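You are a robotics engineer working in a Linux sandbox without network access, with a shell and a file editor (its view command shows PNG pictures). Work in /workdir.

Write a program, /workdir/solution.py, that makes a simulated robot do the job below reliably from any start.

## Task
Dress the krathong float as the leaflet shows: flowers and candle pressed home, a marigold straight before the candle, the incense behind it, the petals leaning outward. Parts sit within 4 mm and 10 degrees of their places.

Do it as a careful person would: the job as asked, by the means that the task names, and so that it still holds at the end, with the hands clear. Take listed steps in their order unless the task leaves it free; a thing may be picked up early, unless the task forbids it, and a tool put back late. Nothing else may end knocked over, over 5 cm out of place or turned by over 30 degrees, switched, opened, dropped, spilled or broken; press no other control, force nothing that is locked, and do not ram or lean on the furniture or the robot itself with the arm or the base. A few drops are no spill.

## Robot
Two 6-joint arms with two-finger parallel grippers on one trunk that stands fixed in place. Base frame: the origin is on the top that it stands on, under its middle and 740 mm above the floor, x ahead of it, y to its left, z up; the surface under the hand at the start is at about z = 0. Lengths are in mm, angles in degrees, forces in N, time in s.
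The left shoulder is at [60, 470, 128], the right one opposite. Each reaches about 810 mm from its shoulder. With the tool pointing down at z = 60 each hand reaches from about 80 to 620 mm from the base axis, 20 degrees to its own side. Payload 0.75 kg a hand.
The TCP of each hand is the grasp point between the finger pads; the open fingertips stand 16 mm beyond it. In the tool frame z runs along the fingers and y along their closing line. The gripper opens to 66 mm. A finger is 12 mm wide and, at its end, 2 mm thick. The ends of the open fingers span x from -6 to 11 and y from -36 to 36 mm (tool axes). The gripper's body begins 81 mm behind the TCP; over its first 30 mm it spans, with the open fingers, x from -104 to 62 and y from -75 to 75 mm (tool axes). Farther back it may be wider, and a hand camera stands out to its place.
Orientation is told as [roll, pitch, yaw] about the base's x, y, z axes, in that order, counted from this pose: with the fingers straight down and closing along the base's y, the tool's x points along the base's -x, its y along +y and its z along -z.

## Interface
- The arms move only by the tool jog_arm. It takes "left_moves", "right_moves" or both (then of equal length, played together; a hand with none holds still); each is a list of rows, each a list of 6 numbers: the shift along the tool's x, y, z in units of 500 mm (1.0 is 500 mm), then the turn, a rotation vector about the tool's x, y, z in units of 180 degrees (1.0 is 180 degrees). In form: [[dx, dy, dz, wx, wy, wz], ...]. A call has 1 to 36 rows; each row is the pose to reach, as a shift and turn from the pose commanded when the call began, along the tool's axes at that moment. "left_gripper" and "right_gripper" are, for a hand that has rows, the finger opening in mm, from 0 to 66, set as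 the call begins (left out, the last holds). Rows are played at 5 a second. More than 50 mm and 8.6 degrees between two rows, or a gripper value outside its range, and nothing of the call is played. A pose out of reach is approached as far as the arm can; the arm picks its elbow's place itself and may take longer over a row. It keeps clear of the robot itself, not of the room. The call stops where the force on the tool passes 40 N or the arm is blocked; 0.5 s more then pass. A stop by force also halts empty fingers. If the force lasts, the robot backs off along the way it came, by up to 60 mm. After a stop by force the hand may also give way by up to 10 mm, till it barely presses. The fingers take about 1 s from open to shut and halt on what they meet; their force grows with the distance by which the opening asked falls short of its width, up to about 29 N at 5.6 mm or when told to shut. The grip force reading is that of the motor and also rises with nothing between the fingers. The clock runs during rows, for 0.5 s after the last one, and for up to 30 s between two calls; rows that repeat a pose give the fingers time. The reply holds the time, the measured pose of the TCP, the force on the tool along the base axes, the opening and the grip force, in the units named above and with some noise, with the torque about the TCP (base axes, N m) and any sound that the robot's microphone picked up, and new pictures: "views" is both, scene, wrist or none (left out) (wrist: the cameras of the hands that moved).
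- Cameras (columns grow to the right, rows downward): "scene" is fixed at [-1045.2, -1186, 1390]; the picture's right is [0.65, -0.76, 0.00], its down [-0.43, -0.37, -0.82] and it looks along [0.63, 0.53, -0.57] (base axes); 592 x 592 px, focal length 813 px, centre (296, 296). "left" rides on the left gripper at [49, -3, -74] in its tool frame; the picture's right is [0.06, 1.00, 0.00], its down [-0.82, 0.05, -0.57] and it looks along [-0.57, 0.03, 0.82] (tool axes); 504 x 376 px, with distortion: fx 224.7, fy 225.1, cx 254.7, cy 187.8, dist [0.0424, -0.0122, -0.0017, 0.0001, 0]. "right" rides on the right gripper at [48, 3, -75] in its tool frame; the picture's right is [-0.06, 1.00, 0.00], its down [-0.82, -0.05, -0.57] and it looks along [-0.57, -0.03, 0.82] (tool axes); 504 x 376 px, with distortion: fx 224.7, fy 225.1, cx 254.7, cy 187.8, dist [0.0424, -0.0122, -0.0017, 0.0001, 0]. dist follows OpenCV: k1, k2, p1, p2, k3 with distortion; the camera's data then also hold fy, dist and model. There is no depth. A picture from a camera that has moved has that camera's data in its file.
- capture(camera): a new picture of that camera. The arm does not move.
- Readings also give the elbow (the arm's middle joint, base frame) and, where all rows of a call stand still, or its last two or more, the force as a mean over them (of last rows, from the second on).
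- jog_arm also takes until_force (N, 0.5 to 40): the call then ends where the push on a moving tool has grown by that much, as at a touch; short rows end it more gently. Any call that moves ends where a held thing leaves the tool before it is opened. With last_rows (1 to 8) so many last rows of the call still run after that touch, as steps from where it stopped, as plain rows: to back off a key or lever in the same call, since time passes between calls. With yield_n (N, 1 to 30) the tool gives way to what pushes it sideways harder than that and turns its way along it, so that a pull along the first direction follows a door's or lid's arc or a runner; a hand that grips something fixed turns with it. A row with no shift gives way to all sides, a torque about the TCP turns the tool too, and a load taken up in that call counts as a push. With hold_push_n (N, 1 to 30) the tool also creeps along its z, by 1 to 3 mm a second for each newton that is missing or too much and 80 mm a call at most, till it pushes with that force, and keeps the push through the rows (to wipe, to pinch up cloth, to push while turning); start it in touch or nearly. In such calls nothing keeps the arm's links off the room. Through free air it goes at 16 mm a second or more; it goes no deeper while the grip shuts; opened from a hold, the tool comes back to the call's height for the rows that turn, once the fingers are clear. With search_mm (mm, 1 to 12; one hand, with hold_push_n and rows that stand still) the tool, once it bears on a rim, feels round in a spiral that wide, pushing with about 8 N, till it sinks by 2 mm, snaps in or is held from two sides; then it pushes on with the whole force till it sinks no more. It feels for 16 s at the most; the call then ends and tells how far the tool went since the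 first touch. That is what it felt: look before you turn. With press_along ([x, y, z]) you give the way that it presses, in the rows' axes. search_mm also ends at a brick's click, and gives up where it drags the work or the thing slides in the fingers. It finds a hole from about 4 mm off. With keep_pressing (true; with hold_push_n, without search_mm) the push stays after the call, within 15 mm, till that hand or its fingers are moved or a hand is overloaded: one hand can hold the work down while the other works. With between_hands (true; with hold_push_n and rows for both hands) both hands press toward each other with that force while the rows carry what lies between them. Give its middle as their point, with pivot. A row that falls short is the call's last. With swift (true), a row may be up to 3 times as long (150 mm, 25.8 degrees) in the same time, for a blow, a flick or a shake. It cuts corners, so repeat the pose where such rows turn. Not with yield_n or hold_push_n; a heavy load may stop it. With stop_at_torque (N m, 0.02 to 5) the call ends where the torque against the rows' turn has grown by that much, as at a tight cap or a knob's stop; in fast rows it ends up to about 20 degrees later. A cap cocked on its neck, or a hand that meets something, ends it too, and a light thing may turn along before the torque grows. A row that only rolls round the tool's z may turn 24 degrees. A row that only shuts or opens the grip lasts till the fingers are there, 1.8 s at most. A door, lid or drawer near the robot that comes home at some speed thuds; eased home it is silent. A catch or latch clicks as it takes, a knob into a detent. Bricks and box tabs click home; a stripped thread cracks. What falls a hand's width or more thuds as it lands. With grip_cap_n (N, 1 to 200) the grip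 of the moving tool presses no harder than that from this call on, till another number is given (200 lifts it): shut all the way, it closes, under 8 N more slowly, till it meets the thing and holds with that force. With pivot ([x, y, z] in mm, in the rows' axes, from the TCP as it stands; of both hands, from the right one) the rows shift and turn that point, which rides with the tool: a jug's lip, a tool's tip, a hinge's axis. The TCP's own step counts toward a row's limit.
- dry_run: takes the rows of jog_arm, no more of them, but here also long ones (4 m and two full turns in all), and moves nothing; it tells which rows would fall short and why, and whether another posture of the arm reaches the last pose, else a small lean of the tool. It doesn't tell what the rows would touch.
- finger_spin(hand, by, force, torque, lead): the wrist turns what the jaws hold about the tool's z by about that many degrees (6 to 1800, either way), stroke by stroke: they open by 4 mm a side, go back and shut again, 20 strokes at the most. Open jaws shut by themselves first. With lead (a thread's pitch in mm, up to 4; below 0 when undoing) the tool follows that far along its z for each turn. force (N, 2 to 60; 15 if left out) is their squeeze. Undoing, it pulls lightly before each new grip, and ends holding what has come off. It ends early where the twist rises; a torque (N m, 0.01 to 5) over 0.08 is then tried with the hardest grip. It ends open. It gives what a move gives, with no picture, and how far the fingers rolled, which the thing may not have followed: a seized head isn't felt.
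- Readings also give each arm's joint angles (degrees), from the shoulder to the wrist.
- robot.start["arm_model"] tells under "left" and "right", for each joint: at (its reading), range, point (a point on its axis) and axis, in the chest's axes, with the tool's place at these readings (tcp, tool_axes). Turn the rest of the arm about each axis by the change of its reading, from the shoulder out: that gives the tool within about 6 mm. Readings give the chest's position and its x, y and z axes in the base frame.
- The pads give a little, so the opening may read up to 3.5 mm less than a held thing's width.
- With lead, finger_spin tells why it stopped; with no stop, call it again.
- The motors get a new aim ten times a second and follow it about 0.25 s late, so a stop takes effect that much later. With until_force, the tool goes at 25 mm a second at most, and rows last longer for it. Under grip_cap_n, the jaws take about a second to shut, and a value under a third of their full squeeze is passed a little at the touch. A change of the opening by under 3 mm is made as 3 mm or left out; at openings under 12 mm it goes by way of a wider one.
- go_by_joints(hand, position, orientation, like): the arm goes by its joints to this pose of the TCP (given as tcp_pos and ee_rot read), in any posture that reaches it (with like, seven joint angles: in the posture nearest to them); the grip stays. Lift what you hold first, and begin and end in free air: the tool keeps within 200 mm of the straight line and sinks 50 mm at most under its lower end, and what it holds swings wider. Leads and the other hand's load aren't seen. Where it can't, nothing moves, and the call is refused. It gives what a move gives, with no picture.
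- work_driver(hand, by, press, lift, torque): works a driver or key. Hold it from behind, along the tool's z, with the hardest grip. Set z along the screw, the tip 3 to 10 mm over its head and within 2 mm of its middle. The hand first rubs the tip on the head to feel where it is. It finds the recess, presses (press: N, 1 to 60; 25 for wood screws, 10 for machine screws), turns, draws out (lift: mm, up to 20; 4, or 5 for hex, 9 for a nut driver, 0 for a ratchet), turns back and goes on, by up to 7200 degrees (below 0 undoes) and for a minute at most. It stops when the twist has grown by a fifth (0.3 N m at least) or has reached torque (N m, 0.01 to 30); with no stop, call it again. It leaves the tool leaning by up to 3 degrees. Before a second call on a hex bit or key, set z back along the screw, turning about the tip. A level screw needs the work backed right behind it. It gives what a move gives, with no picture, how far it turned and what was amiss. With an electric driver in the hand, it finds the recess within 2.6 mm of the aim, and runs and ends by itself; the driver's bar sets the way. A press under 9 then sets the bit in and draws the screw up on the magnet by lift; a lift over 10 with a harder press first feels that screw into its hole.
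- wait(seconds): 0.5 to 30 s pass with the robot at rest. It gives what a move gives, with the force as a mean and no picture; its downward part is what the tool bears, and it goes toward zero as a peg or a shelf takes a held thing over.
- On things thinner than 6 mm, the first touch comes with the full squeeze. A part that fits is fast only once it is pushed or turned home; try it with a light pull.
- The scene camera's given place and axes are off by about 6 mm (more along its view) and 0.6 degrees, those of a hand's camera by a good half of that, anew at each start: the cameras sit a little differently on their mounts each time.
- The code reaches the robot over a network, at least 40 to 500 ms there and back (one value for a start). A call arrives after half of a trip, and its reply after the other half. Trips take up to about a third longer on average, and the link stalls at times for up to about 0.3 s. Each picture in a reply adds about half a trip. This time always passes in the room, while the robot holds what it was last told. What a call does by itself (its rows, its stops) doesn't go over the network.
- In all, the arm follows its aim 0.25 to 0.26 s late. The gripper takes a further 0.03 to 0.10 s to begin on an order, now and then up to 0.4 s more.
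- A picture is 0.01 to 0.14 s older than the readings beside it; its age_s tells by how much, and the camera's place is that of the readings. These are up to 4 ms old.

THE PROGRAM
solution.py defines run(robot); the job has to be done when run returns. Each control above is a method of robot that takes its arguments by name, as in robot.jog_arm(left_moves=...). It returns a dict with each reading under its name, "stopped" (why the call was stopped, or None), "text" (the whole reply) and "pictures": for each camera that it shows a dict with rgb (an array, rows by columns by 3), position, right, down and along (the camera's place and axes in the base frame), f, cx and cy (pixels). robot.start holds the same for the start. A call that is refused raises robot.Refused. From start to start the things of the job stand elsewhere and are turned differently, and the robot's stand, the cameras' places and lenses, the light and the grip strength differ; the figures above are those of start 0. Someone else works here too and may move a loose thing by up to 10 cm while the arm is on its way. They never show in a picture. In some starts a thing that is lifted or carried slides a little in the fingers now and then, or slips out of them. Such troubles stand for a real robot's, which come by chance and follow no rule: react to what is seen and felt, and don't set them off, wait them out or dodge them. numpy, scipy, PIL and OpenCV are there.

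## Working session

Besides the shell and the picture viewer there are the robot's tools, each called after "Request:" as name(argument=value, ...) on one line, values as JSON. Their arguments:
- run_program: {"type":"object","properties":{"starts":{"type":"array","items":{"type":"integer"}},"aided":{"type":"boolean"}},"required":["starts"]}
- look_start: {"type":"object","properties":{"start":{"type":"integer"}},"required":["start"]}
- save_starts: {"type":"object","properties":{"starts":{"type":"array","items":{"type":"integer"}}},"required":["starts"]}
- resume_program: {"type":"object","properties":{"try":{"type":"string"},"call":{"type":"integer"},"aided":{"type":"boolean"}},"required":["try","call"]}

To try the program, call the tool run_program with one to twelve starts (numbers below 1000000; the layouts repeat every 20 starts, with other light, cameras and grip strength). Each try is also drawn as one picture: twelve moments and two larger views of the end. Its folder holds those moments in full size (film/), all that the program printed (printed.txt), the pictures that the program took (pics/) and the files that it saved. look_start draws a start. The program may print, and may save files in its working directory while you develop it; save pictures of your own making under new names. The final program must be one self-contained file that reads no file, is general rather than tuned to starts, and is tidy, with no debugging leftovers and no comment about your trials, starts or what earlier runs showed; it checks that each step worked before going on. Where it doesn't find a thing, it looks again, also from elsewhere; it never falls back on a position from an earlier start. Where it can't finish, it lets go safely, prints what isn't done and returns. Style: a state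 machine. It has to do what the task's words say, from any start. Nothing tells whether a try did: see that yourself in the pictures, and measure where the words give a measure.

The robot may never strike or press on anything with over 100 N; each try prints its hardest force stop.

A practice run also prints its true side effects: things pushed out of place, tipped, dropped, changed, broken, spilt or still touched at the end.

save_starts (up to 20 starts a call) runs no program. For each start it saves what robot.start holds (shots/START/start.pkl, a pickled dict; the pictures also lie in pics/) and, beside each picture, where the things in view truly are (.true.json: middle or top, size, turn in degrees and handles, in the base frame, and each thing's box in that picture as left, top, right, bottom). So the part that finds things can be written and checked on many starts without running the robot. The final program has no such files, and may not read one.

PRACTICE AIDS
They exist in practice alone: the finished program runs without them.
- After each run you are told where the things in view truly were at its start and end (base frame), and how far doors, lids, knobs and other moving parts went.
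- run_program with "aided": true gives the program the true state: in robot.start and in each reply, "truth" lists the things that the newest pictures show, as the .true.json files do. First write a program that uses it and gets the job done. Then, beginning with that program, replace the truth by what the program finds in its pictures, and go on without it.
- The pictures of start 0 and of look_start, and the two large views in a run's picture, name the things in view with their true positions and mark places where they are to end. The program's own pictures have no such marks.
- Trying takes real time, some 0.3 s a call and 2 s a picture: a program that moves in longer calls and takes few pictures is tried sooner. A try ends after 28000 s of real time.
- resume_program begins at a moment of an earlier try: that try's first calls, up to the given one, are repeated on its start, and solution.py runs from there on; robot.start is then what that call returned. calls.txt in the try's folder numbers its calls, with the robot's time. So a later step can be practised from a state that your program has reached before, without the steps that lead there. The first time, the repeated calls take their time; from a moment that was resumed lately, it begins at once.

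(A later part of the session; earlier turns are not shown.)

View /workdir/tmp/a.jpg

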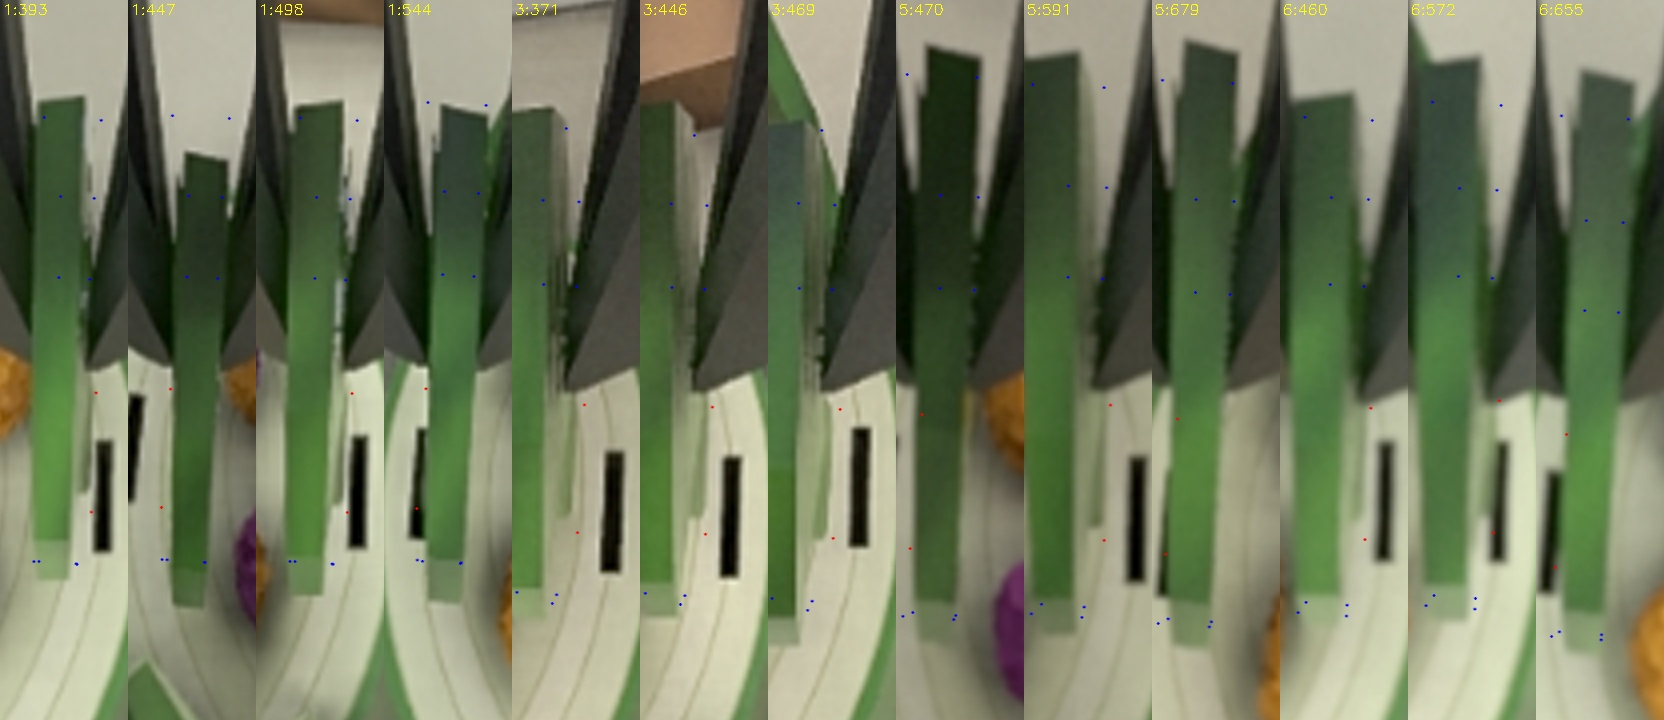

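```bash
cd /workdir && wc -l src/*.py && cat build.py devwrap.py
```

```text
  101 src/a_geom.py
  145 src/b_arm.py
  233 src/c_vision.py
  139 src/d_hand.py
  125 src/e_parts.py
  221 src/f_things.py
  225 src/g_plan.py
  313 src/h_job.py
 1502 total
import sys,glob,re
# build.py final | dev [extra file]
src=''.join(open(f).read() for f in sorted(glob.glob('/workdir/src/*.py')))
if sys.argv[1]=='final': open('/workdir/solution.py','w').write(re.sub(r'(?m)^ *note\(.*\n','',src).rstrip()+'\n')
else:
    open('/workdir/kr.py','w').write(src+'\ndef note(*a): pass\n')
    extra=open(sys.argv[2]).read() if len(sys.argv)>2 else ''
    open('/workdir/solution.py','w').write(src+'\n'+extra+'\n'+open('/workdir/devwrap.py').read())
# ---- development recorder
import pickle as _pk, traceback as _tb, sys as _sys, builtins as _bi, time as _time
_OUT=open('notes.txt','w'); _LOG=[]
def print(*a,**k):
    with np.printoptions(precision=1,suppress=True,linewidth=220): _bi.print(f'[{len(_LOG)}]',*a,file=_OUT,flush=True)
def note(*a):
    if globals().get("QUIET"): return
    if len(a)==1 and isinstance(a[0],View):
        h=_sys._getframe(1).f_locals['self']; e=_LOG[-1]; e['view']=a[0].pose.copy(); e['white']=h.white; e['mount']=h.mount.copy(); e['doubt']=a[0].doubt; e['width']=h.width
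        if h.part: e['part']=(h.part.kind.name,h.part.local.copy()); e['gripped']=h.part.gripped.copy()
        j=_JOB[0]
        e['things']=[None if t.pose is None else t.pose.copy() for t in (j.slice,*j.bench.racks)]; e['filled']=[x.filled for x in j.slice.seats]
        e['racked']=[isinstance(p.holder,Rack) for p in j.bench.parts[:20]]; e['seat']=j.seat and j.slice.seats.index(j.seat)
        return
    print(*[round(x,2) if isinstance(x,float) else '' if isinstance(x,View) else x for x in a])
_JOB=[None]; _init=Job.__init__
def _keep(self,robot): _JOB[0]=self; _init(self,robot)
Job.__init__=_keep
class _Rec:
    def __init__(s,r):
        s.r=r; s.Refused=r.Refused; s.start=dict(r.start)
        if 'arm_model' not in s.start: s.start['arm_model']=_pk.load(open('/workdir/shots/10/start.pkl','rb'))['arm_model']
    def __getattr__(s,n):
        def f(**kw):
            r=getattr(s.r,n)(**kw); fr=_sys._getframe(1); names=[]
            while fr and len(names)<12: names.append(fr.f_code.co_name); fr=fr.f_back
            names=[x for x in names if x not in('send','follow','play','look','run','<module>','_run_code','_run_module_code','run_path','_run_module_as_main')]
            d=dict(r); d.update(call=n,kw=kw,tag='<'.join(names[:3]),cpu=_time.process_time()); _LOG.append(d); return r
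        return f
_run=run
def run(robot):
    rec=_Rec(robot)
    try: _run(rec)
    except Exception: print(_tb.format_exc())
    finally:
        _pk.dump(_LOG,open('log.pkl','wb')); _pk.dump(rec.start,open('start.pkl','wb'))
        _OUT.flush(); _bi.print(''.join(open('notes.txt').readlines()[-2:])[-160:])
_give=Job.give_up
def give_up(self):
    note('GIVEUP',self.kind and self.kind.name)
    if self.hand.part or len(self.surveyed)<2 or globals().get('STRICT'): return _give(self)
    self.slice.seats.remove(self.bench.open_seats(self.hand,self.kind)[0]); self.effort=0; self.seat=None
    return self.choose
Job.give_up=give_up
```

```bash
cd /workdir && cat src/a_geom.py src/b_arm.py
```

```text
"""Dress a krathong float with two arms, guided by the hand cameras."""
import copy
from dataclasses import dataclass

import cv2
import numpy as np
from scipy.optimize import least_squares
from scipy.spatial.transform import Rotation

# ---------------------------------------------------------------- geometry
# Lengths are in mm and angles in degrees. A pose is a 4 x 4 matrix.

UP = np.array([0.0, 0.0, 1.0])


def vec(*values):
    return np.array(values, float)


def length(v):
    return float(np.linalg.norm(v))


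def unit(v):
    return np.asarray(v, float) / max(length(v), 1e-9)


def wrap(angle):
    return (angle + 180.0) % 360.0 - 180.0


def heading(v):
    return float(np.degrees(np.arctan2(v[1], v[0])))


def shift(x, y=None, z=None):
    pose = np.eye(4)
    pose[:3, 3] = x if y is None else (x, y, z)
    return pose


def _turn(i, j, angle):
    c, s = np.cos(np.radians(angle)), np.sin(np.radians(angle))
    pose = np.eye(4)
    pose[i, i], pose[i, j], pose[j, i], pose[j, j] = c, -s, s, c
    return pose


def rot_x(angle):
    return _turn(1, 2, angle)


def rot_y(angle):
    return _turn(2, 0, angle)


def rot_z(angle):
    return _turn(0, 1, angle)


def rot(rotvec):
    pose = np.eye(4)
    pose[:3, :3] = cv2.Rodrigues(np.radians(np.asarray(rotvec, float)))[0]
    return pose


def rotvec_of(pose):
    return Rotation.from_matrix(pose[:3, :3]).as_rotvec(degrees=True)


def inverse(pose):
    out = np.eye(4)
    out[:3, :3] = pose[:3, :3].T
    out[:3, 3] = -pose[:3, :3].T @ pose[:3, 3]
    return out


def apply(pose, points):
    return np.asarray(points, float) @ pose[:3, :3].T + pose[:3, 3]


def nudge(pose, change, about=None):
    """The pose shifted by change[:3] and turned by change[3:], both along the outer axes."""
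    about = pose[:3, 3] if about is None else about
    return shift(about + change[:3]) @ rot(change[3:]) @ shift(-about) @ pose


def difference(a, b):
    """The shift and turn that take pose b to pose a."""
    return np.r_[a[:3, 3] - b[:3, 3], rotvec_of(a @ inverse(b))]


def flat(x, y, yaw):
    return shift(x, y, 0.0) @ rot_z(yaw)


def hand_pose(position, yaw, lean=0.0):
    """Fingers down with the camera looking toward yaw, leaning forward by lean."""
    return shift(position) @ rot_z(yaw) @ rot_y(180.0 - lean)


# ---------------------------------------------------------------- the arms

UPPER_ARM, FOREARM, HAND = vec(60.0, 0.0, 300.0), 300.0, 199.7
JOINT_LOW = vec(-170, -98, 24, -165, -100, -168)
JOINT_HIGH = vec(170, 66, 160, 165, 121, 168)
STIFFNESS = np.radians(vec(43, 265, 227, 10.4, 37, 10.4))      # N m per degree
PLAY = vec(0.22, 0.7, 0.45, 0.05, 0.05, 0.35)                  # half the friction band, degrees


class Trouble(Exception):
    """A step did not work out; the text says how."""


class Arm:
    """One arm. Its poses are as the motors read them; see Hand for true ones."""

    def __init__(self, robot, side):
        self.robot, self.side = robot, side
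        self.signs = vec(-1, 1, 1, -1, 1, -1) if side == "left" else np.ones(6)
        self.shoulder = robot.start["chest position"] + vec(*robot.start["arm_model"][side]["point"][1])
        self.take(robot.start)
        self.command = self.read.copy()
        self.snapped = False
        self.sag = np.zeros(6)      # what the aim of each joint has to add for it to get there
        self.load = np.zeros(6)     # where each joint's aim lies in its friction band, -1 to 1
        self.lags = []              # by how much the joints trailed their aims after each step of a creep

    def take(self, reply):
        def reading(name):
            return np.array(reply[f"{self.side}_{name}"], float)
        roll, pitch, yaw = reading("ee_rot")
        self.read = shift(reading("tcp_pos")) @ rot_z(yaw) @ rot_y(pitch) @ rot_x(roll) @ rot_y(180)
        self.joints = reading("joint angles")[[0, 1, 3, 4, 5, 6]] * self.signs
        self.force = reading("contact_force")
        self.width = float(reading("width"))
        self.reply = reply

    def frames(self, q):
        waist = shift(self.shoulder) @ rot_z(q[0])
        upper = waist @ rot_y(q[1])
        elbow = upper @ shift(UPPER_ARM) @ rot_y(q[2])
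        roll = elbow @ shift(0, 0, FOREARM) @ rot_z(q[3])
        wrist = roll @ rot_y(q[4])
        return waist, upper, elbow, roll, wrist, wrist @ shift(0, 0, HAND) @ rot_z(q[5])

    def forward(self, q):
        return self.frames(q)[-1]

    def solve(self, pose):
        """Joint angles for a pose, elbow up; the arm stretches toward one that is too far."""
        wrist = pose[:3, 3] - HAND * pose[:3, 2] - self.shoulder
        upper, offset = length(UPPER_ARM), np.arctan2(UPPER_ARM[0], UPPER_ARM[2])
        bend = np.arccos(np.clip((wrist @ wrist - upper ** 2 - FOREARM ** 2) / (2 * upper * FOREARM), -1, 1))
        lift = np.arctan2(length(wrist[:2]), wrist[2]) - np.arctan2(FOREARM * np.sin(bend),
                                                                    upper + FOREARM * np.cos(bend))
        q = [heading(wrist), np.degrees(lift - offset), np.degrees(bend + offset)]
        m = (rot_y(-q[1] - q[2]) @ rot_z(-q[0]) @ pose)[:3, :3]
        return np.r_[q, np.degrees([np.arctan2(m[1, 2], m[0, 2]), np.arccos(np.clip(m[2, 2], -1, 1)),
                                    np.arctan2(m[2, 1], -m[2, 0])])]

    def margin(self, pose):
        """Degrees by which the pose stays inside the joints' useful ranges."""
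        q = self.solve(pose)
        return float(min((q - JOINT_LOW).min(), (JOINT_HIGH - q).min(), q[4] - 15.0))

    def send(self, poses, grip=None, **options):
        """Play commanded poses as rows and keep track of the command and the joints' friction."""
        before, aim_before, self.lags = self.joints, self.solve(self.command), []
        steps = [inverse(self.command) @ pose for pose in poses]
        options[f"{self.side}_moves"] = [np.r_[s[:3, 3] / 500, rotvec_of(s) / 180].tolist() for s in steps]
        if grip is not None:
            options[f"{self.side}_gripper"] = float(grip)
        self.take(self.robot.jog_arm(**options))
        self.snapped |= "snap" in self.reply["text"]
        if self.reply["stopped"] or "out of reach" in self.reply["text"]:
            self.command, self.load = self.read.copy(), np.zeros(6)
            raise Trouble(f"the {self.side} arm stopped: {self.reply['stopped'] or 'out of reach'}")
        self.command = poses[-1]
        slip = self.solve(self.command) - aim_before - (self.joints - before)
        self.load = np.clip(self.load + slip / PLAY, -1, 1)

    def play(self, aims, **options):
        """Command these joint angles in turn, in rows and calls of a size that the robot takes."""
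        poses, last = [], self.command
        for goal in map(self.forward, aims):
            change = difference(goal, last)
            count = int(max(length(change[:3]) / 48, length(change[3:]) / 8.4)) + 1
            poses += [nudge(last, change * k / count) for k in range(1, count + 1)]
            last = goal
        while poses:
            count = 1
            while count < min(len(poses), 36) and length(difference(poses[count], self.command)[3:]) < 165:
                count += 1
            self.send(poses[:count], **options)
            poses = poses[count:]

    def follow(self, path, touching=False, **options):
        """Pass through read poses, with each joint's aim led across its friction band."""
        q, load, aims = self.solve(self.read), self.load, []
        if not touching:
            self.sag = self.solve(self.command) - q - load * PLAY
        load = load * (np.abs([self.solve(pose) - q for pose in path]).max(axis=0) > 0.01)
        for pose in path:
            step = self.solve(pose) - q
            q, load = q + step, np.where(np.abs(step) > 0.05, np.sign(step), load)
            aims.append(q + self.sag + load * PLAY)
        self.play(aims, **options)
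        self.load = load

    def bear(self, path, point, force, bias=0.0):
        """Pass through read poses while a point of the tool pushes with this force."""
        aims = []
        for pose in path:
            q = self.solve(pose)
            torques = [np.cross(apply(pose, point) - frame[:3, 3], force) @ frame[:3, axis] / 1000
                       for frame, axis in zip(self.frames(q), (2, 1, 1, 2, 1, 2))]
            aims.append(q + self.sag + torques / STIFFNESS + np.sign(torques) * PLAY * (0, 1, 0, 0, 0, 0) + bias)
        self.play(aims)
        self.load = np.zeros(6)

    def lean_on(self, depth):
        """Aim the shoulder lower by about this much, to tell a joint that sticks from a touch."""
        reach = length((self.read[:3, 3] - self.shoulder)[:2])
        self.play([self.solve(self.command) + vec(0, np.degrees(depth / reach), 0, 0, 0, 0)] * 2)

    def relax(self):
        """Stop pushing and stay in place."""
        self.bear([self.read] * 2, np.zeros(3), np.zeros(3))

    def grip(self, opening, **options):
        self.send([self.command] * 2, grip=opening, **options)

    def straight(self, start, goal, step):
        """Poses on a straight line; the hand turns the way that its joints allow."""
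        q0, q1 = self.solve(start), self.solve(goal)
        turn = max(length(difference(goal, start)[3:]), abs(q1[5] - q0[5] - q1[0] + q0[0]))
        count = int(max(length(goal[:3, 3] - start[:3, 3]) / step, turn / 7.0)) + 1
        path = []
        for t in np.arange(1, count + 1) / count:
            pose = nudge(start, difference(goal, start) * t) if turn < 20 else self.forward(q0 + (q1 - q0) * t)
            pose[:3, 3] = start[:3, 3] * (1 - t) + goal[:3, 3] * t
            path.append(pose)
        return path
```

```bash
cd /workdir && cat src/c_vision.py src/d_hand.py
```

```text
# ---------------------------------------------------------------- pictures

def ramp(value, zero, one):
    return np.clip((value - zero) / (one - zero), 0.0, 1.0)


def sample(image, pixels):
    """The image's values at any array of pixel positions."""
    pixels = np.asarray(pixels, np.float32)
    count = pixels.size // 2
    grid = np.zeros((count // 64 + 1, 64, 2), np.float32)
    grid.reshape(-1, 2)[:count] = pixels.reshape(-1, 2)
    values = cv2.remap(image, grid, None, cv2.INTER_LINEAR).reshape((-1,) + image.shape[2:])
    return values[:count].reshape(pixels.shape[:-1] + image.shape[2:])


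class View:
    """An undistorted picture, its colours relative to the table's, and the camera's pose."""

    def __init__(self, picture, pose, white):
        self.pose, self.focal = pose, picture["f"]
        self.centre = vec(picture["cx"], picture["cy"]) - 0.5
        lens = np.array([[self.focal, 0, self.centre[0]], [0, picture["fy"], self.centre[1]], [0, 0, 1]])
        self.matrix = lens.copy()
        self.matrix[1, 1] = self.focal
        self.size = vec(*picture["rgb"].shape[1::-1])
        maps = cv2.initUndistortRectifyMap(lens, np.asarray(picture["dist"], float), None, self.matrix,
                                           picture["rgb"].shape[1::-1], cv2.CV_32FC1)
        self.raw = cv2.remap(picture["rgb"].astype(np.float32), *maps, cv2.INTER_LINEAR)
        self.cover = []     # bodies close before the camera: the fingers and what they hold
        self.paint(white)

    def paint(self, white):
        self.rgb = self.raw / np.float32(white)
        self.masks, self.marks = {}, None
        red, green, blue = np.moveaxis(cv2.GaussianBlur(self.rgb, (0, 0), 0.7) + 0.015, 2, 0)
        self.bright = np.maximum(np.maximum(red, green), blue)
        self.red, self.blue = np.log(red / green), np.log(blue / green)

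    def mask(self, colour):
        """How surely each pixel has this colour, from 0 to 1."""
        if colour not in self.masks:
            self.masks[colour] = np.minimum.reduce(COLOURS[colour](self)).astype(np.float32)
        return self.masks[colour]

    def project(self, points):
        local = apply(inverse(self.pose), points)
        return local[..., :2] / np.maximum(local[..., 2:], 1.0) * self.focal + self.centre

    def shows(self, pixels, border=4):
        return ((pixels > border) & (pixels < self.size - 1 - border)).all(axis=-1)

    def rays(self, pixels):
        slopes = (np.asarray(pixels, float) - self.centre) / self.focal
        return np.concatenate([slopes, np.ones_like(slopes[..., :1])], -1) @ self.pose[:3, :3].T

    def on_level(self, pixels, height):
        rays = self.rays(pixels)
        return self.pose[:3, 3] + rays * (height - self.pose[2, 3]) / np.minimum(rays[..., 2:], -1e-3)

    def share(self, colour, points):
        """How much of the colour shows at each point."""
        return sample(self.mask(colour), self.project(points))

    def free_of(self, bodies):
        """A mask of what neither these convex bodies nor the hand hide."""
        free = np.ones(self.raw.shape[:2], np.float32)
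        for body in self.cover + bodies:
            pixels = self.project(body)
            if np.abs(pixels).max() < 5000:
                cv2.fillConvexPoly(free, cv2.convexHull(np.round(pixels).astype(np.int32)), 0.0)
        return cv2.erode(free, np.ones((5, 5), np.uint8))

    def spots(self):
        """Centres and areas of small dark marks on a lighter ground."""
        if self.marks is not None:
            return self.marks
        grey = self.rgb[..., :2].mean(axis=2)
        ground = cv2.morphologyEx(grey, cv2.MORPH_CLOSE, np.ones((15, 15), np.uint8))
        count, labels, boxes, _ = cv2.connectedComponentsWithStats((grey < 0.6 * ground).astype(np.uint8))
        found = []
        for label, (x, y, width, height, area) in enumerate(boxes[1:count], 1):
            if not (2 < area < 1200 and self.shows(vec(x, y)) and self.shows(vec(x + width, y + height))):
                continue
            window = np.s_[y - 3:y + height + 3, x - 3:x + width + 3]
            core = (labels[window] == label).astype(np.uint8)
            near = cv2.dilate(core, np.ones((5, 5), np.uint8)) > 0
            around = grey[window][(cv2.dilate(core, np.ones((7, 7), np.uint8)) > 0) & ~near]
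            level = np.median(around)
            weight = ramp(grey[window], 0.85 * level, 0.15 * level) * near
            if level > 0.25 and np.percentile(around, 5) > 0.55 * level and weight.sum() > 1:
                rows, columns = np.mgrid[window]
                found.append([(weight * columns).sum() / weight.sum(), (weight * rows).sum() / weight.sum(),
                              weight.sum()])
        self.marks = np.array(found).reshape(-1, 3)
        return self.marks


COLOURS = {
    "black": lambda v: [ramp(v.bright, 0.62, 0.48), ramp(np.abs(v.red), 0.42, 0.28),
                        ramp(np.abs(v.blue), 0.55, 0.4)],
    "cloth": lambda v: [ramp(v.bright, 0.5, 0.65), ramp(np.abs(v.red), 0.16, 0.08), ramp(np.abs(v.blue), 0.2, 0.1)],
    "cream": lambda v: [ramp(v.bright, 0.85, 1.1), ramp(v.red, -0.01, -0.035), ramp(v.blue, 0.09, 0.03)],
    "pale": lambda v: [ramp(v.rgb[..., 0], 0.4, 0.55), ramp(v.red, -0.22, -0.12), ramp(v.red, 0.14, 0.06)],
    "wood": lambda v: [ramp(v.red, 0.1, 0.24), ramp(v.blue, 0.0, -0.08), ramp(v.blue, -0.85, -0.65)],
    "orange": lambda v: [ramp(v.red, 0.3, 0.4), ramp(v.blue, -0.55, -0.85)],
    "yellow": lambda v: [ramp(v.red, 0.45, 0.35), ramp(v.red, 0.0, 0.1), ramp(v.blue, -0.5, -0.8)],
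    "purple": lambda v: [ramp(v.red, 0.2, 0.4), ramp(v.blue, 0.2, 0.5)],
    "red": lambda v: [ramp(v.red, 0.5, 0.9), ramp(v.blue, 0.5, 0.3), ramp(v.blue, -0.45, -0.25)],
    "green": lambda v: [ramp(v.red, -0.02, -0.18), ramp(v.blue, -0.25, -0.45)],
}


def silhouette(view, corners, spacing=4.0):
    """Points along the outline of a convex body, with the outward normals in the picture."""
    pixels = view.project(corners)
    order = cv2.convexHull(pixels.astype(np.float32), returnPoints=False).ravel()
    sides = pixels[np.roll(order, -1)] - pixels[order]
    spans = np.linalg.norm(sides, axis=1) + 1e-9
    ends = np.cumsum(spans)
    along = np.linspace(0, ends[-1], int(np.clip(ends[-1] / spacing, 12, 400)), endpoint=False) + 0.5
    side = np.minimum(np.searchsorted(ends, along), len(order) - 1)
    part = (1 - (ends[side] - along) / spans[side])[:, None]
    points = corners[order[side]] * (1 - part) + corners[np.roll(order, -1)[side]] * part
    return points, sides[side][:, ::-1] * vec(1, -1) / spans[side, None]


def trace(view, points, normals, colour, reach, ground=None):
    """Where the colour ends across an expected outline: rows of point, normal and found pixel."""
    shown = view.shows(view.project(points))
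    points, normals, pixels = points[shown], normals[shown], view.project(points[shown])
    steps = np.arange(-reach - 3.0, reach + 3.1, 0.5)
    lines = pixels[:, None] + normals[:, None] * steps[:, None]
    inside = sample(view.mask(colour), lines) > 0.5
    ends = inside[:, 6:-7] & ~inside[:, 7:-6] & inside[:, 3:-10] & ~inside[:, 11:-2]
    at = np.where(ends, np.abs(steps[6:-7] + 0.25), np.inf).argmin(axis=1)
    rows = np.arange(len(points))
    window = lines[rows[:, None], at[:, None] + np.arange(14)]
    colours = sample(view.rgb, window)
    inner, outer = colours[:, 1:4].mean(axis=1), colours[:, -4:-1].mean(axis=1)
    contrast = ((inner - outer) ** 2).sum(axis=1) + 1e-9
    filled = np.einsum("nkc,nc->nk", colours[:, 3:11] - outer[:, None], inner - outer) / contrast[:, None]
    found = window[:, 3] + normals * (0.5 * np.clip(filled, 0, 1).sum(axis=1, keepdims=True) - 0.25)
    beyond = window[:, -1]
    free = sample(view.mask(ground), beyond) > 0.5 if ground else sample(view.mask("black"), beyond) < 0.5
    good = ends[rows, at] & free & view.shows(found, 10) & (contrast > 0.002)
    return np.c_[points, normals, found, np.ones(len(points))][good]


def trace_shade(view, points, normals, reach, hues):
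    """Like trace, where pale ground meets a darker mark whose red lies between two bounds."""
    steps = np.arange(-reach - 3.0, reach + 3.1, 0.5)
    lines = view.project(points)[:, None] + normals[:, None] * steps[:, None]
    level, hue = sample(view.rgb[..., 0].copy(), lines), sample(view.red, lines)[:, 9:-3]
    fall = level[:, :-4] - level[:, 4:]
    before, here, after = fall[:, 3:-5], fall[:, 4:-4], fall[:, 5:-3]
    edges = ((here >= before) & (here > after) & (level[:, 8:-4] < 0.78 * level[:, 1:-11])
             & (sample(view.mask("pale"), lines)[:, 1:-11] > 0.5) & (hue > hues[0]) & (hue < hues[1]))
    at = (np.arange(len(points)), np.where(edges, np.abs(steps[6:-6]), np.inf).argmin(axis=1))
    finer = 0.25 * (after[at] - before[at]) / np.maximum(2 * here[at] - before[at] - after[at], 1e-6)
    found = lines[:, 6:-6][at] + normals * finer[:, None]
    return np.c_[points, normals, found, np.ones(len(points))][edges[at]]


def trace_pin(view, pose, start, radius, channels):
    """Follow a thin pin from this far above its point to where it ends; return that pixel."""
    point, shaft = view.project(apply(pose, [[0, 0, 0], [0, 0, start]]))
    span, along = length(point - shaft), unit(point - shaft)
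    across = along[::-1] * vec(1, -1)
    steps, sides = np.arange(0, span + 36, 0.5), np.arange(-20, 20.1, 0.5)
    pixels = shaft + steps[:, None, None] * along + sides[:, None] * across
    strip = cv2.GaussianBlur(sample(view.rgb, pixels) @ np.float32(channels), (0, 0), 1.0)
    gap = int(2 * radius * view.focal / length(pose[:3, 3] - view.pose[:3, 3])) + 5
    beside = np.stack([np.roll(strip, gap, axis=1), np.roll(strip, -gap, axis=1)])
    ridge, step_up = strip - beside.max(axis=0), strip - beside.min(axis=0)
    lines = np.array([first + slope * steps for first in np.arange(-6, 6.1, 0.25)
                      for slope in np.arange(-0.16, 0.17, 0.02)])
    cells = np.stack(np.broadcast_arrays(2 * (lines - sides[0]), 2 * steps), -1)
    on_shaft = steps < max(0.8 * span, 6)
    best = np.maximum(sample(ridge, cells[:, on_shaft]), 0).sum(axis=1).argmax()
    if np.percentile(sample(ridge, cells[best, on_shaft]), 70) < 0.12:
        return None
    heights = sample(step_up, cells[best])
    level = np.median(heights[on_shaft])
    end = int((heights < 0.5 * level).argmax())
    at_hole = end >= 10 and sum(channels) < 0 and heights[end - 8:end].max() > 1.45 * level
    if end < 10 or at_hole or not view.shows(pixels[end, 40], 12):
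        return None
    return shaft + (steps[end] - 0.25) * along + lines[best, end - 6] * across


def weighted(rows, weight):
    rows[:, 7] = weight
    return rows


def pin_down(points, pixels, weight):
    """Rows like those of trace for points that were found in both directions."""
    return np.vstack([np.c_[points, np.tile(normal, (len(points), 1)), pixels, np.full(len(points), weight)]
                      for normal in np.eye(2)])


class Fit:
    """A body's pose, moved from a guess until its features lie where the picture shows them.

    match(pose, reach) gives the rows of trace; spread tells how far the guess may be off
    (a shift along and a turn about the axes of frame).
    """

    def __init__(self, view, guess, match, spread, reaches, frame):
        self.change, self.pose = np.zeros(6), guess
        prior = np.diag(1 / np.square(spread))
        for reach in reaches:
            self.rows = rows = match(self.pose, reach)
            body = apply(inverse(self.pose), rows[:, :3])
            for softness in (reach, reach / 2, reach / 4, reach / 4):
                points = apply(self.pose, body)
                pixels = view.project(points)
                self.misses = ((rows[:, 5:7] - pixels) * rows[:, 3:5]).sum(axis=1)
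                slant = -((pixels - view.centre) * rows[:, 3:5]).sum(axis=1)
                depth = apply(inverse(view.pose), points)[:, 2:]
                push = np.c_[rows[:, 3:5] * view.focal, slant] / depth @ view.pose[:3, :3].T @ frame[:3, :3]
                lever = apply(inverse(frame), points) - self.change[:3]
                slopes = np.c_[push, np.radians(np.cross(lever, push))]
                weights = rows[:, 7] / (1 + (self.misses / max(softness, 0.6)) ** 2)
                self.information = slopes.T @ (slopes * weights[:, None]) + prior
                self.change += np.linalg.solve(self.information,
                                               slopes.T @ (weights * self.misses) - prior @ self.change)
                self.pose = frame @ shift(self.change[:3]) @ rot(self.change[3:]) @ inverse(frame) @ guess
        self.count = int((np.abs(self.misses) < 1.2).sum())
        self.doubt = np.sqrt(np.diag(np.linalg.inv(self.information)))


# ---------------------------------------------------------------- the hands

FINGER_EDGE = np.array([[-5.4, -1.0], [-2.6, 15.2], [7.6, 15.2], [20.4, -22.0]])     # tool x, z
FINGER = np.array([[2 + x * half, y, z] for z, half, thick in ((16, 5.5, 2), (-30, 19.5, 17))
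                   for x in (-1, 1) for y in (0, thick)])
JOINT_ERROR = vec(0.8, 0.8, 3.0, 2.0, 4.0)          # usual offsets of joints 2 to 6, degrees


def camera_pose(picture):
    pose = shift(picture["position"])
    pose[:3, :3] = Rotation.from_matrix(np.transpose([picture[k] for k in ("right", "down", "along")])).as_matrix()
    return pose


def table_colour(views):
    """The commonest colour on the work area."""
    area = np.array([[x, y, 0.0] for x in range(120, 480, 8) for y in range(-420, 420, 8)])
    colours = np.vstack([sample(v.raw, p[v.shows(p) & (p[:, 1] < v.centre[1])])
                         for v in views for p in [v.project(area)]]) + 1.0
    logs = np.log(colours)
    marks = np.c_[logs[:, 1] / 0.25, (logs[:, [0, 2]] - logs[:, 1:2]) / 0.04]
    plain = marks[::7][np.abs(marks[::7, 1:]).max(axis=1) < 9]
    votes = [(np.abs(marks - mark).max(axis=1) < 1).sum() for mark in plain]
    return np.median(colours[np.abs(marks - plain[np.argmax(votes)]).max(axis=1) < 1.5], axis=0)


class Hand(Arm):
    """An arm with its camera. It learns from pictures where its fingers truly are."""

    def __init__(self, robot, side):
        super().__init__(robot, side)
        self.mount = self.stated_mount = inverse(self.read) @ camera_pose(robot.start["pictures"][side])
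        self.white = np.full(3, 160.0)
        self.offsets = np.zeros(6)      # true joint angles less the read ones
        self.model_doubt = vec(10.0, 4.0)       # of the height and the tilt
        self.trim = np.zeros(6)         # what the last picture added to the model
        self.trimmed_at = None
        self.part = None                # what it holds

    def model(self, read, offsets):
        q = self.solve(read)
        return self.forward(q + offsets) @ inverse(self.forward(q)) @ read

    def true(self, read):
        return nudge(self.model(read, self.offsets), self.trim)

    def reading_for(self, pose):
        return self.model(nudge(pose, -self.trim), -self.offsets)

    @property
    def pose(self):
        return self.true(self.read)

    def go(self, pose, step=25.0, **options):
        """Straight to a true pose."""
        self.follow(self.straight(self.read, self.reading_for(pose), step), **options)

    def creep(self, point, goal):
        """Lower a point of the tool to a place nearly below it.

        Only the shoulder and the wrist move, since the other joints stick too much for small steps.
        The shoulder's motion shakes the wrist free, so that it trails its aim by its sag alone.
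        """
        q, aim, lags = self.solve(self.read), self.solve(self.command), self.lags

        def miss(change):
            pose = self.forward(q + vec(0, change[0], 0, change[1], change[2], 0))
            return (apply(self.true(pose), point) - goal) * vec(1, 1, 0.2)
        drop, roll, pitch = least_squares(miss, vec(0.1, 0, 0), bounds=([0, -5, -4], [5, 5, 4])).x
        if lags:
            lags = lags + [aim - q]
            aim[3:5] = (q + np.mean(lags, axis=0))[3:5]
        else:
            aim += (vec(0, 1, 0, 0, 0, 0) - self.load) * PLAY
        steps = int(drop / 0.4) + 2
        self.play([aim + vec(0, drop * k / steps, 0, roll, pitch, 0) for k in range(steps + 1)])
        self.load, self.lags = vec(0, 1, 0, 0, 0, 0), lags or [self.solve(self.command) - self.solve(self.read)]
        note('creep', vec(drop, roll, pitch), 'left over', goal - apply(self.pose, point))

    def holds(self):
        return self.part is not None and self.width > self.part.kind.widths[0]

    def look(self):
        """A view from where the hand is now."""
        picture = self.robot.capture(camera=self.side)["pictures"][self.side]
        self.read, kept = camera_pose(picture) @ inverse(self.stated_mount), 0.0
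        if self.trimmed_at is not None:
            moved = difference(self.read, self.trimmed_at)
            kept = np.exp(-length(moved[:3]) / 250 - length(moved[3:]) / 60)
        self.trim, self.trimmed_at = self.trim * kept, self.read if kept else None
        view = View(picture, self.pose @ self.mount, self.white)
        view.read, view.doubt = self.read, self.model_doubt * np.sqrt(1.02 - kept ** 2)
        view.cover = [apply(self.pose, (FINGER + vec(0, self.width / 2, 0)) * vec(1, side, 1)) for side in (-1, 1)]
        if self.part:
            view.cover.append(apply(self.part.pose, self.part.kind.body))
        note(view)
        return view

    def level(self, view, pose):
        """Take the height and tilt at which a flat thing appears as the hand's own error."""
        tcp = self.pose[:3, 3]
        tilt = np.r_[np.zeros(3), np.degrees(np.cross(pose[:3, 2], UP))]
        pose = nudge(pose, tilt, tcp)
        self.trim, self.trimmed_at = self.trim + tilt - np.r_[0, 0, pose[2, 3], 0, 0, 0], self.read
        moved = self.pose @ self.mount @ inverse(view.pose)
        view.pose, view.cover = moved @ view.pose, [apply(moved, body) for body in view.cover]
        return flat(pose[0, 3], pose[1, 3], heading(pose[:, 0]))

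    def find_fingers(self, views):
        """Find the camera's place on the hand from the outline of the open fingertips."""
        view = copy.copy(views[0])
        view.pose, view.raw = self.mount, np.max([v.raw for v in views], axis=0)
        view.paint(self.white)

        def match(pose, reach):
            rows = []
            for side in (-0.5, 0.5):
                edge = np.insert(FINGER_EDGE, 1, side * self.width, axis=1)
                points, normals = silhouette(view, apply(pose, edge), 2.0)
                tip = apply(inverse(pose), points)[:, 2] > 0
                rows.append(trace(view, points[tip], normals[tip], "black", reach))
            return np.vstack(rows)
        fit = Fit(view, np.eye(4), match, vec(6, 3, 6, 0.1, 0.1, 0.2), (20, 10, 4, 2), shift(self.mount[:3, 3]))
        if fit.count < 40:
            raise Trouble("the fingertips do not show clearly")
        self.mount = inverse(fit.pose) @ self.mount

    def calibrate(self, views):
        """Find the joint offsets that put the table level and at zero in all these levelled views."""
        def errors(offsets):
            found = []
            for view in views:
                error = self.model(view.read, np.r_[0, offsets]) @ self.mount @ inverse(view.pose)
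                found += [apply(error, view.pose[:3, 3])[2] - view.pose[2, 3], *np.degrees(error[:2, 2]) / 0.3]
            return np.r_[found, offsets / JOINT_ERROR]
        self.offsets = np.r_[0, least_squares(errors, self.offsets[1:]).x]
        self.model_doubt, self.trim, self.trimmed_at = vec(2.0, 0.7), np.zeros(6), None
```

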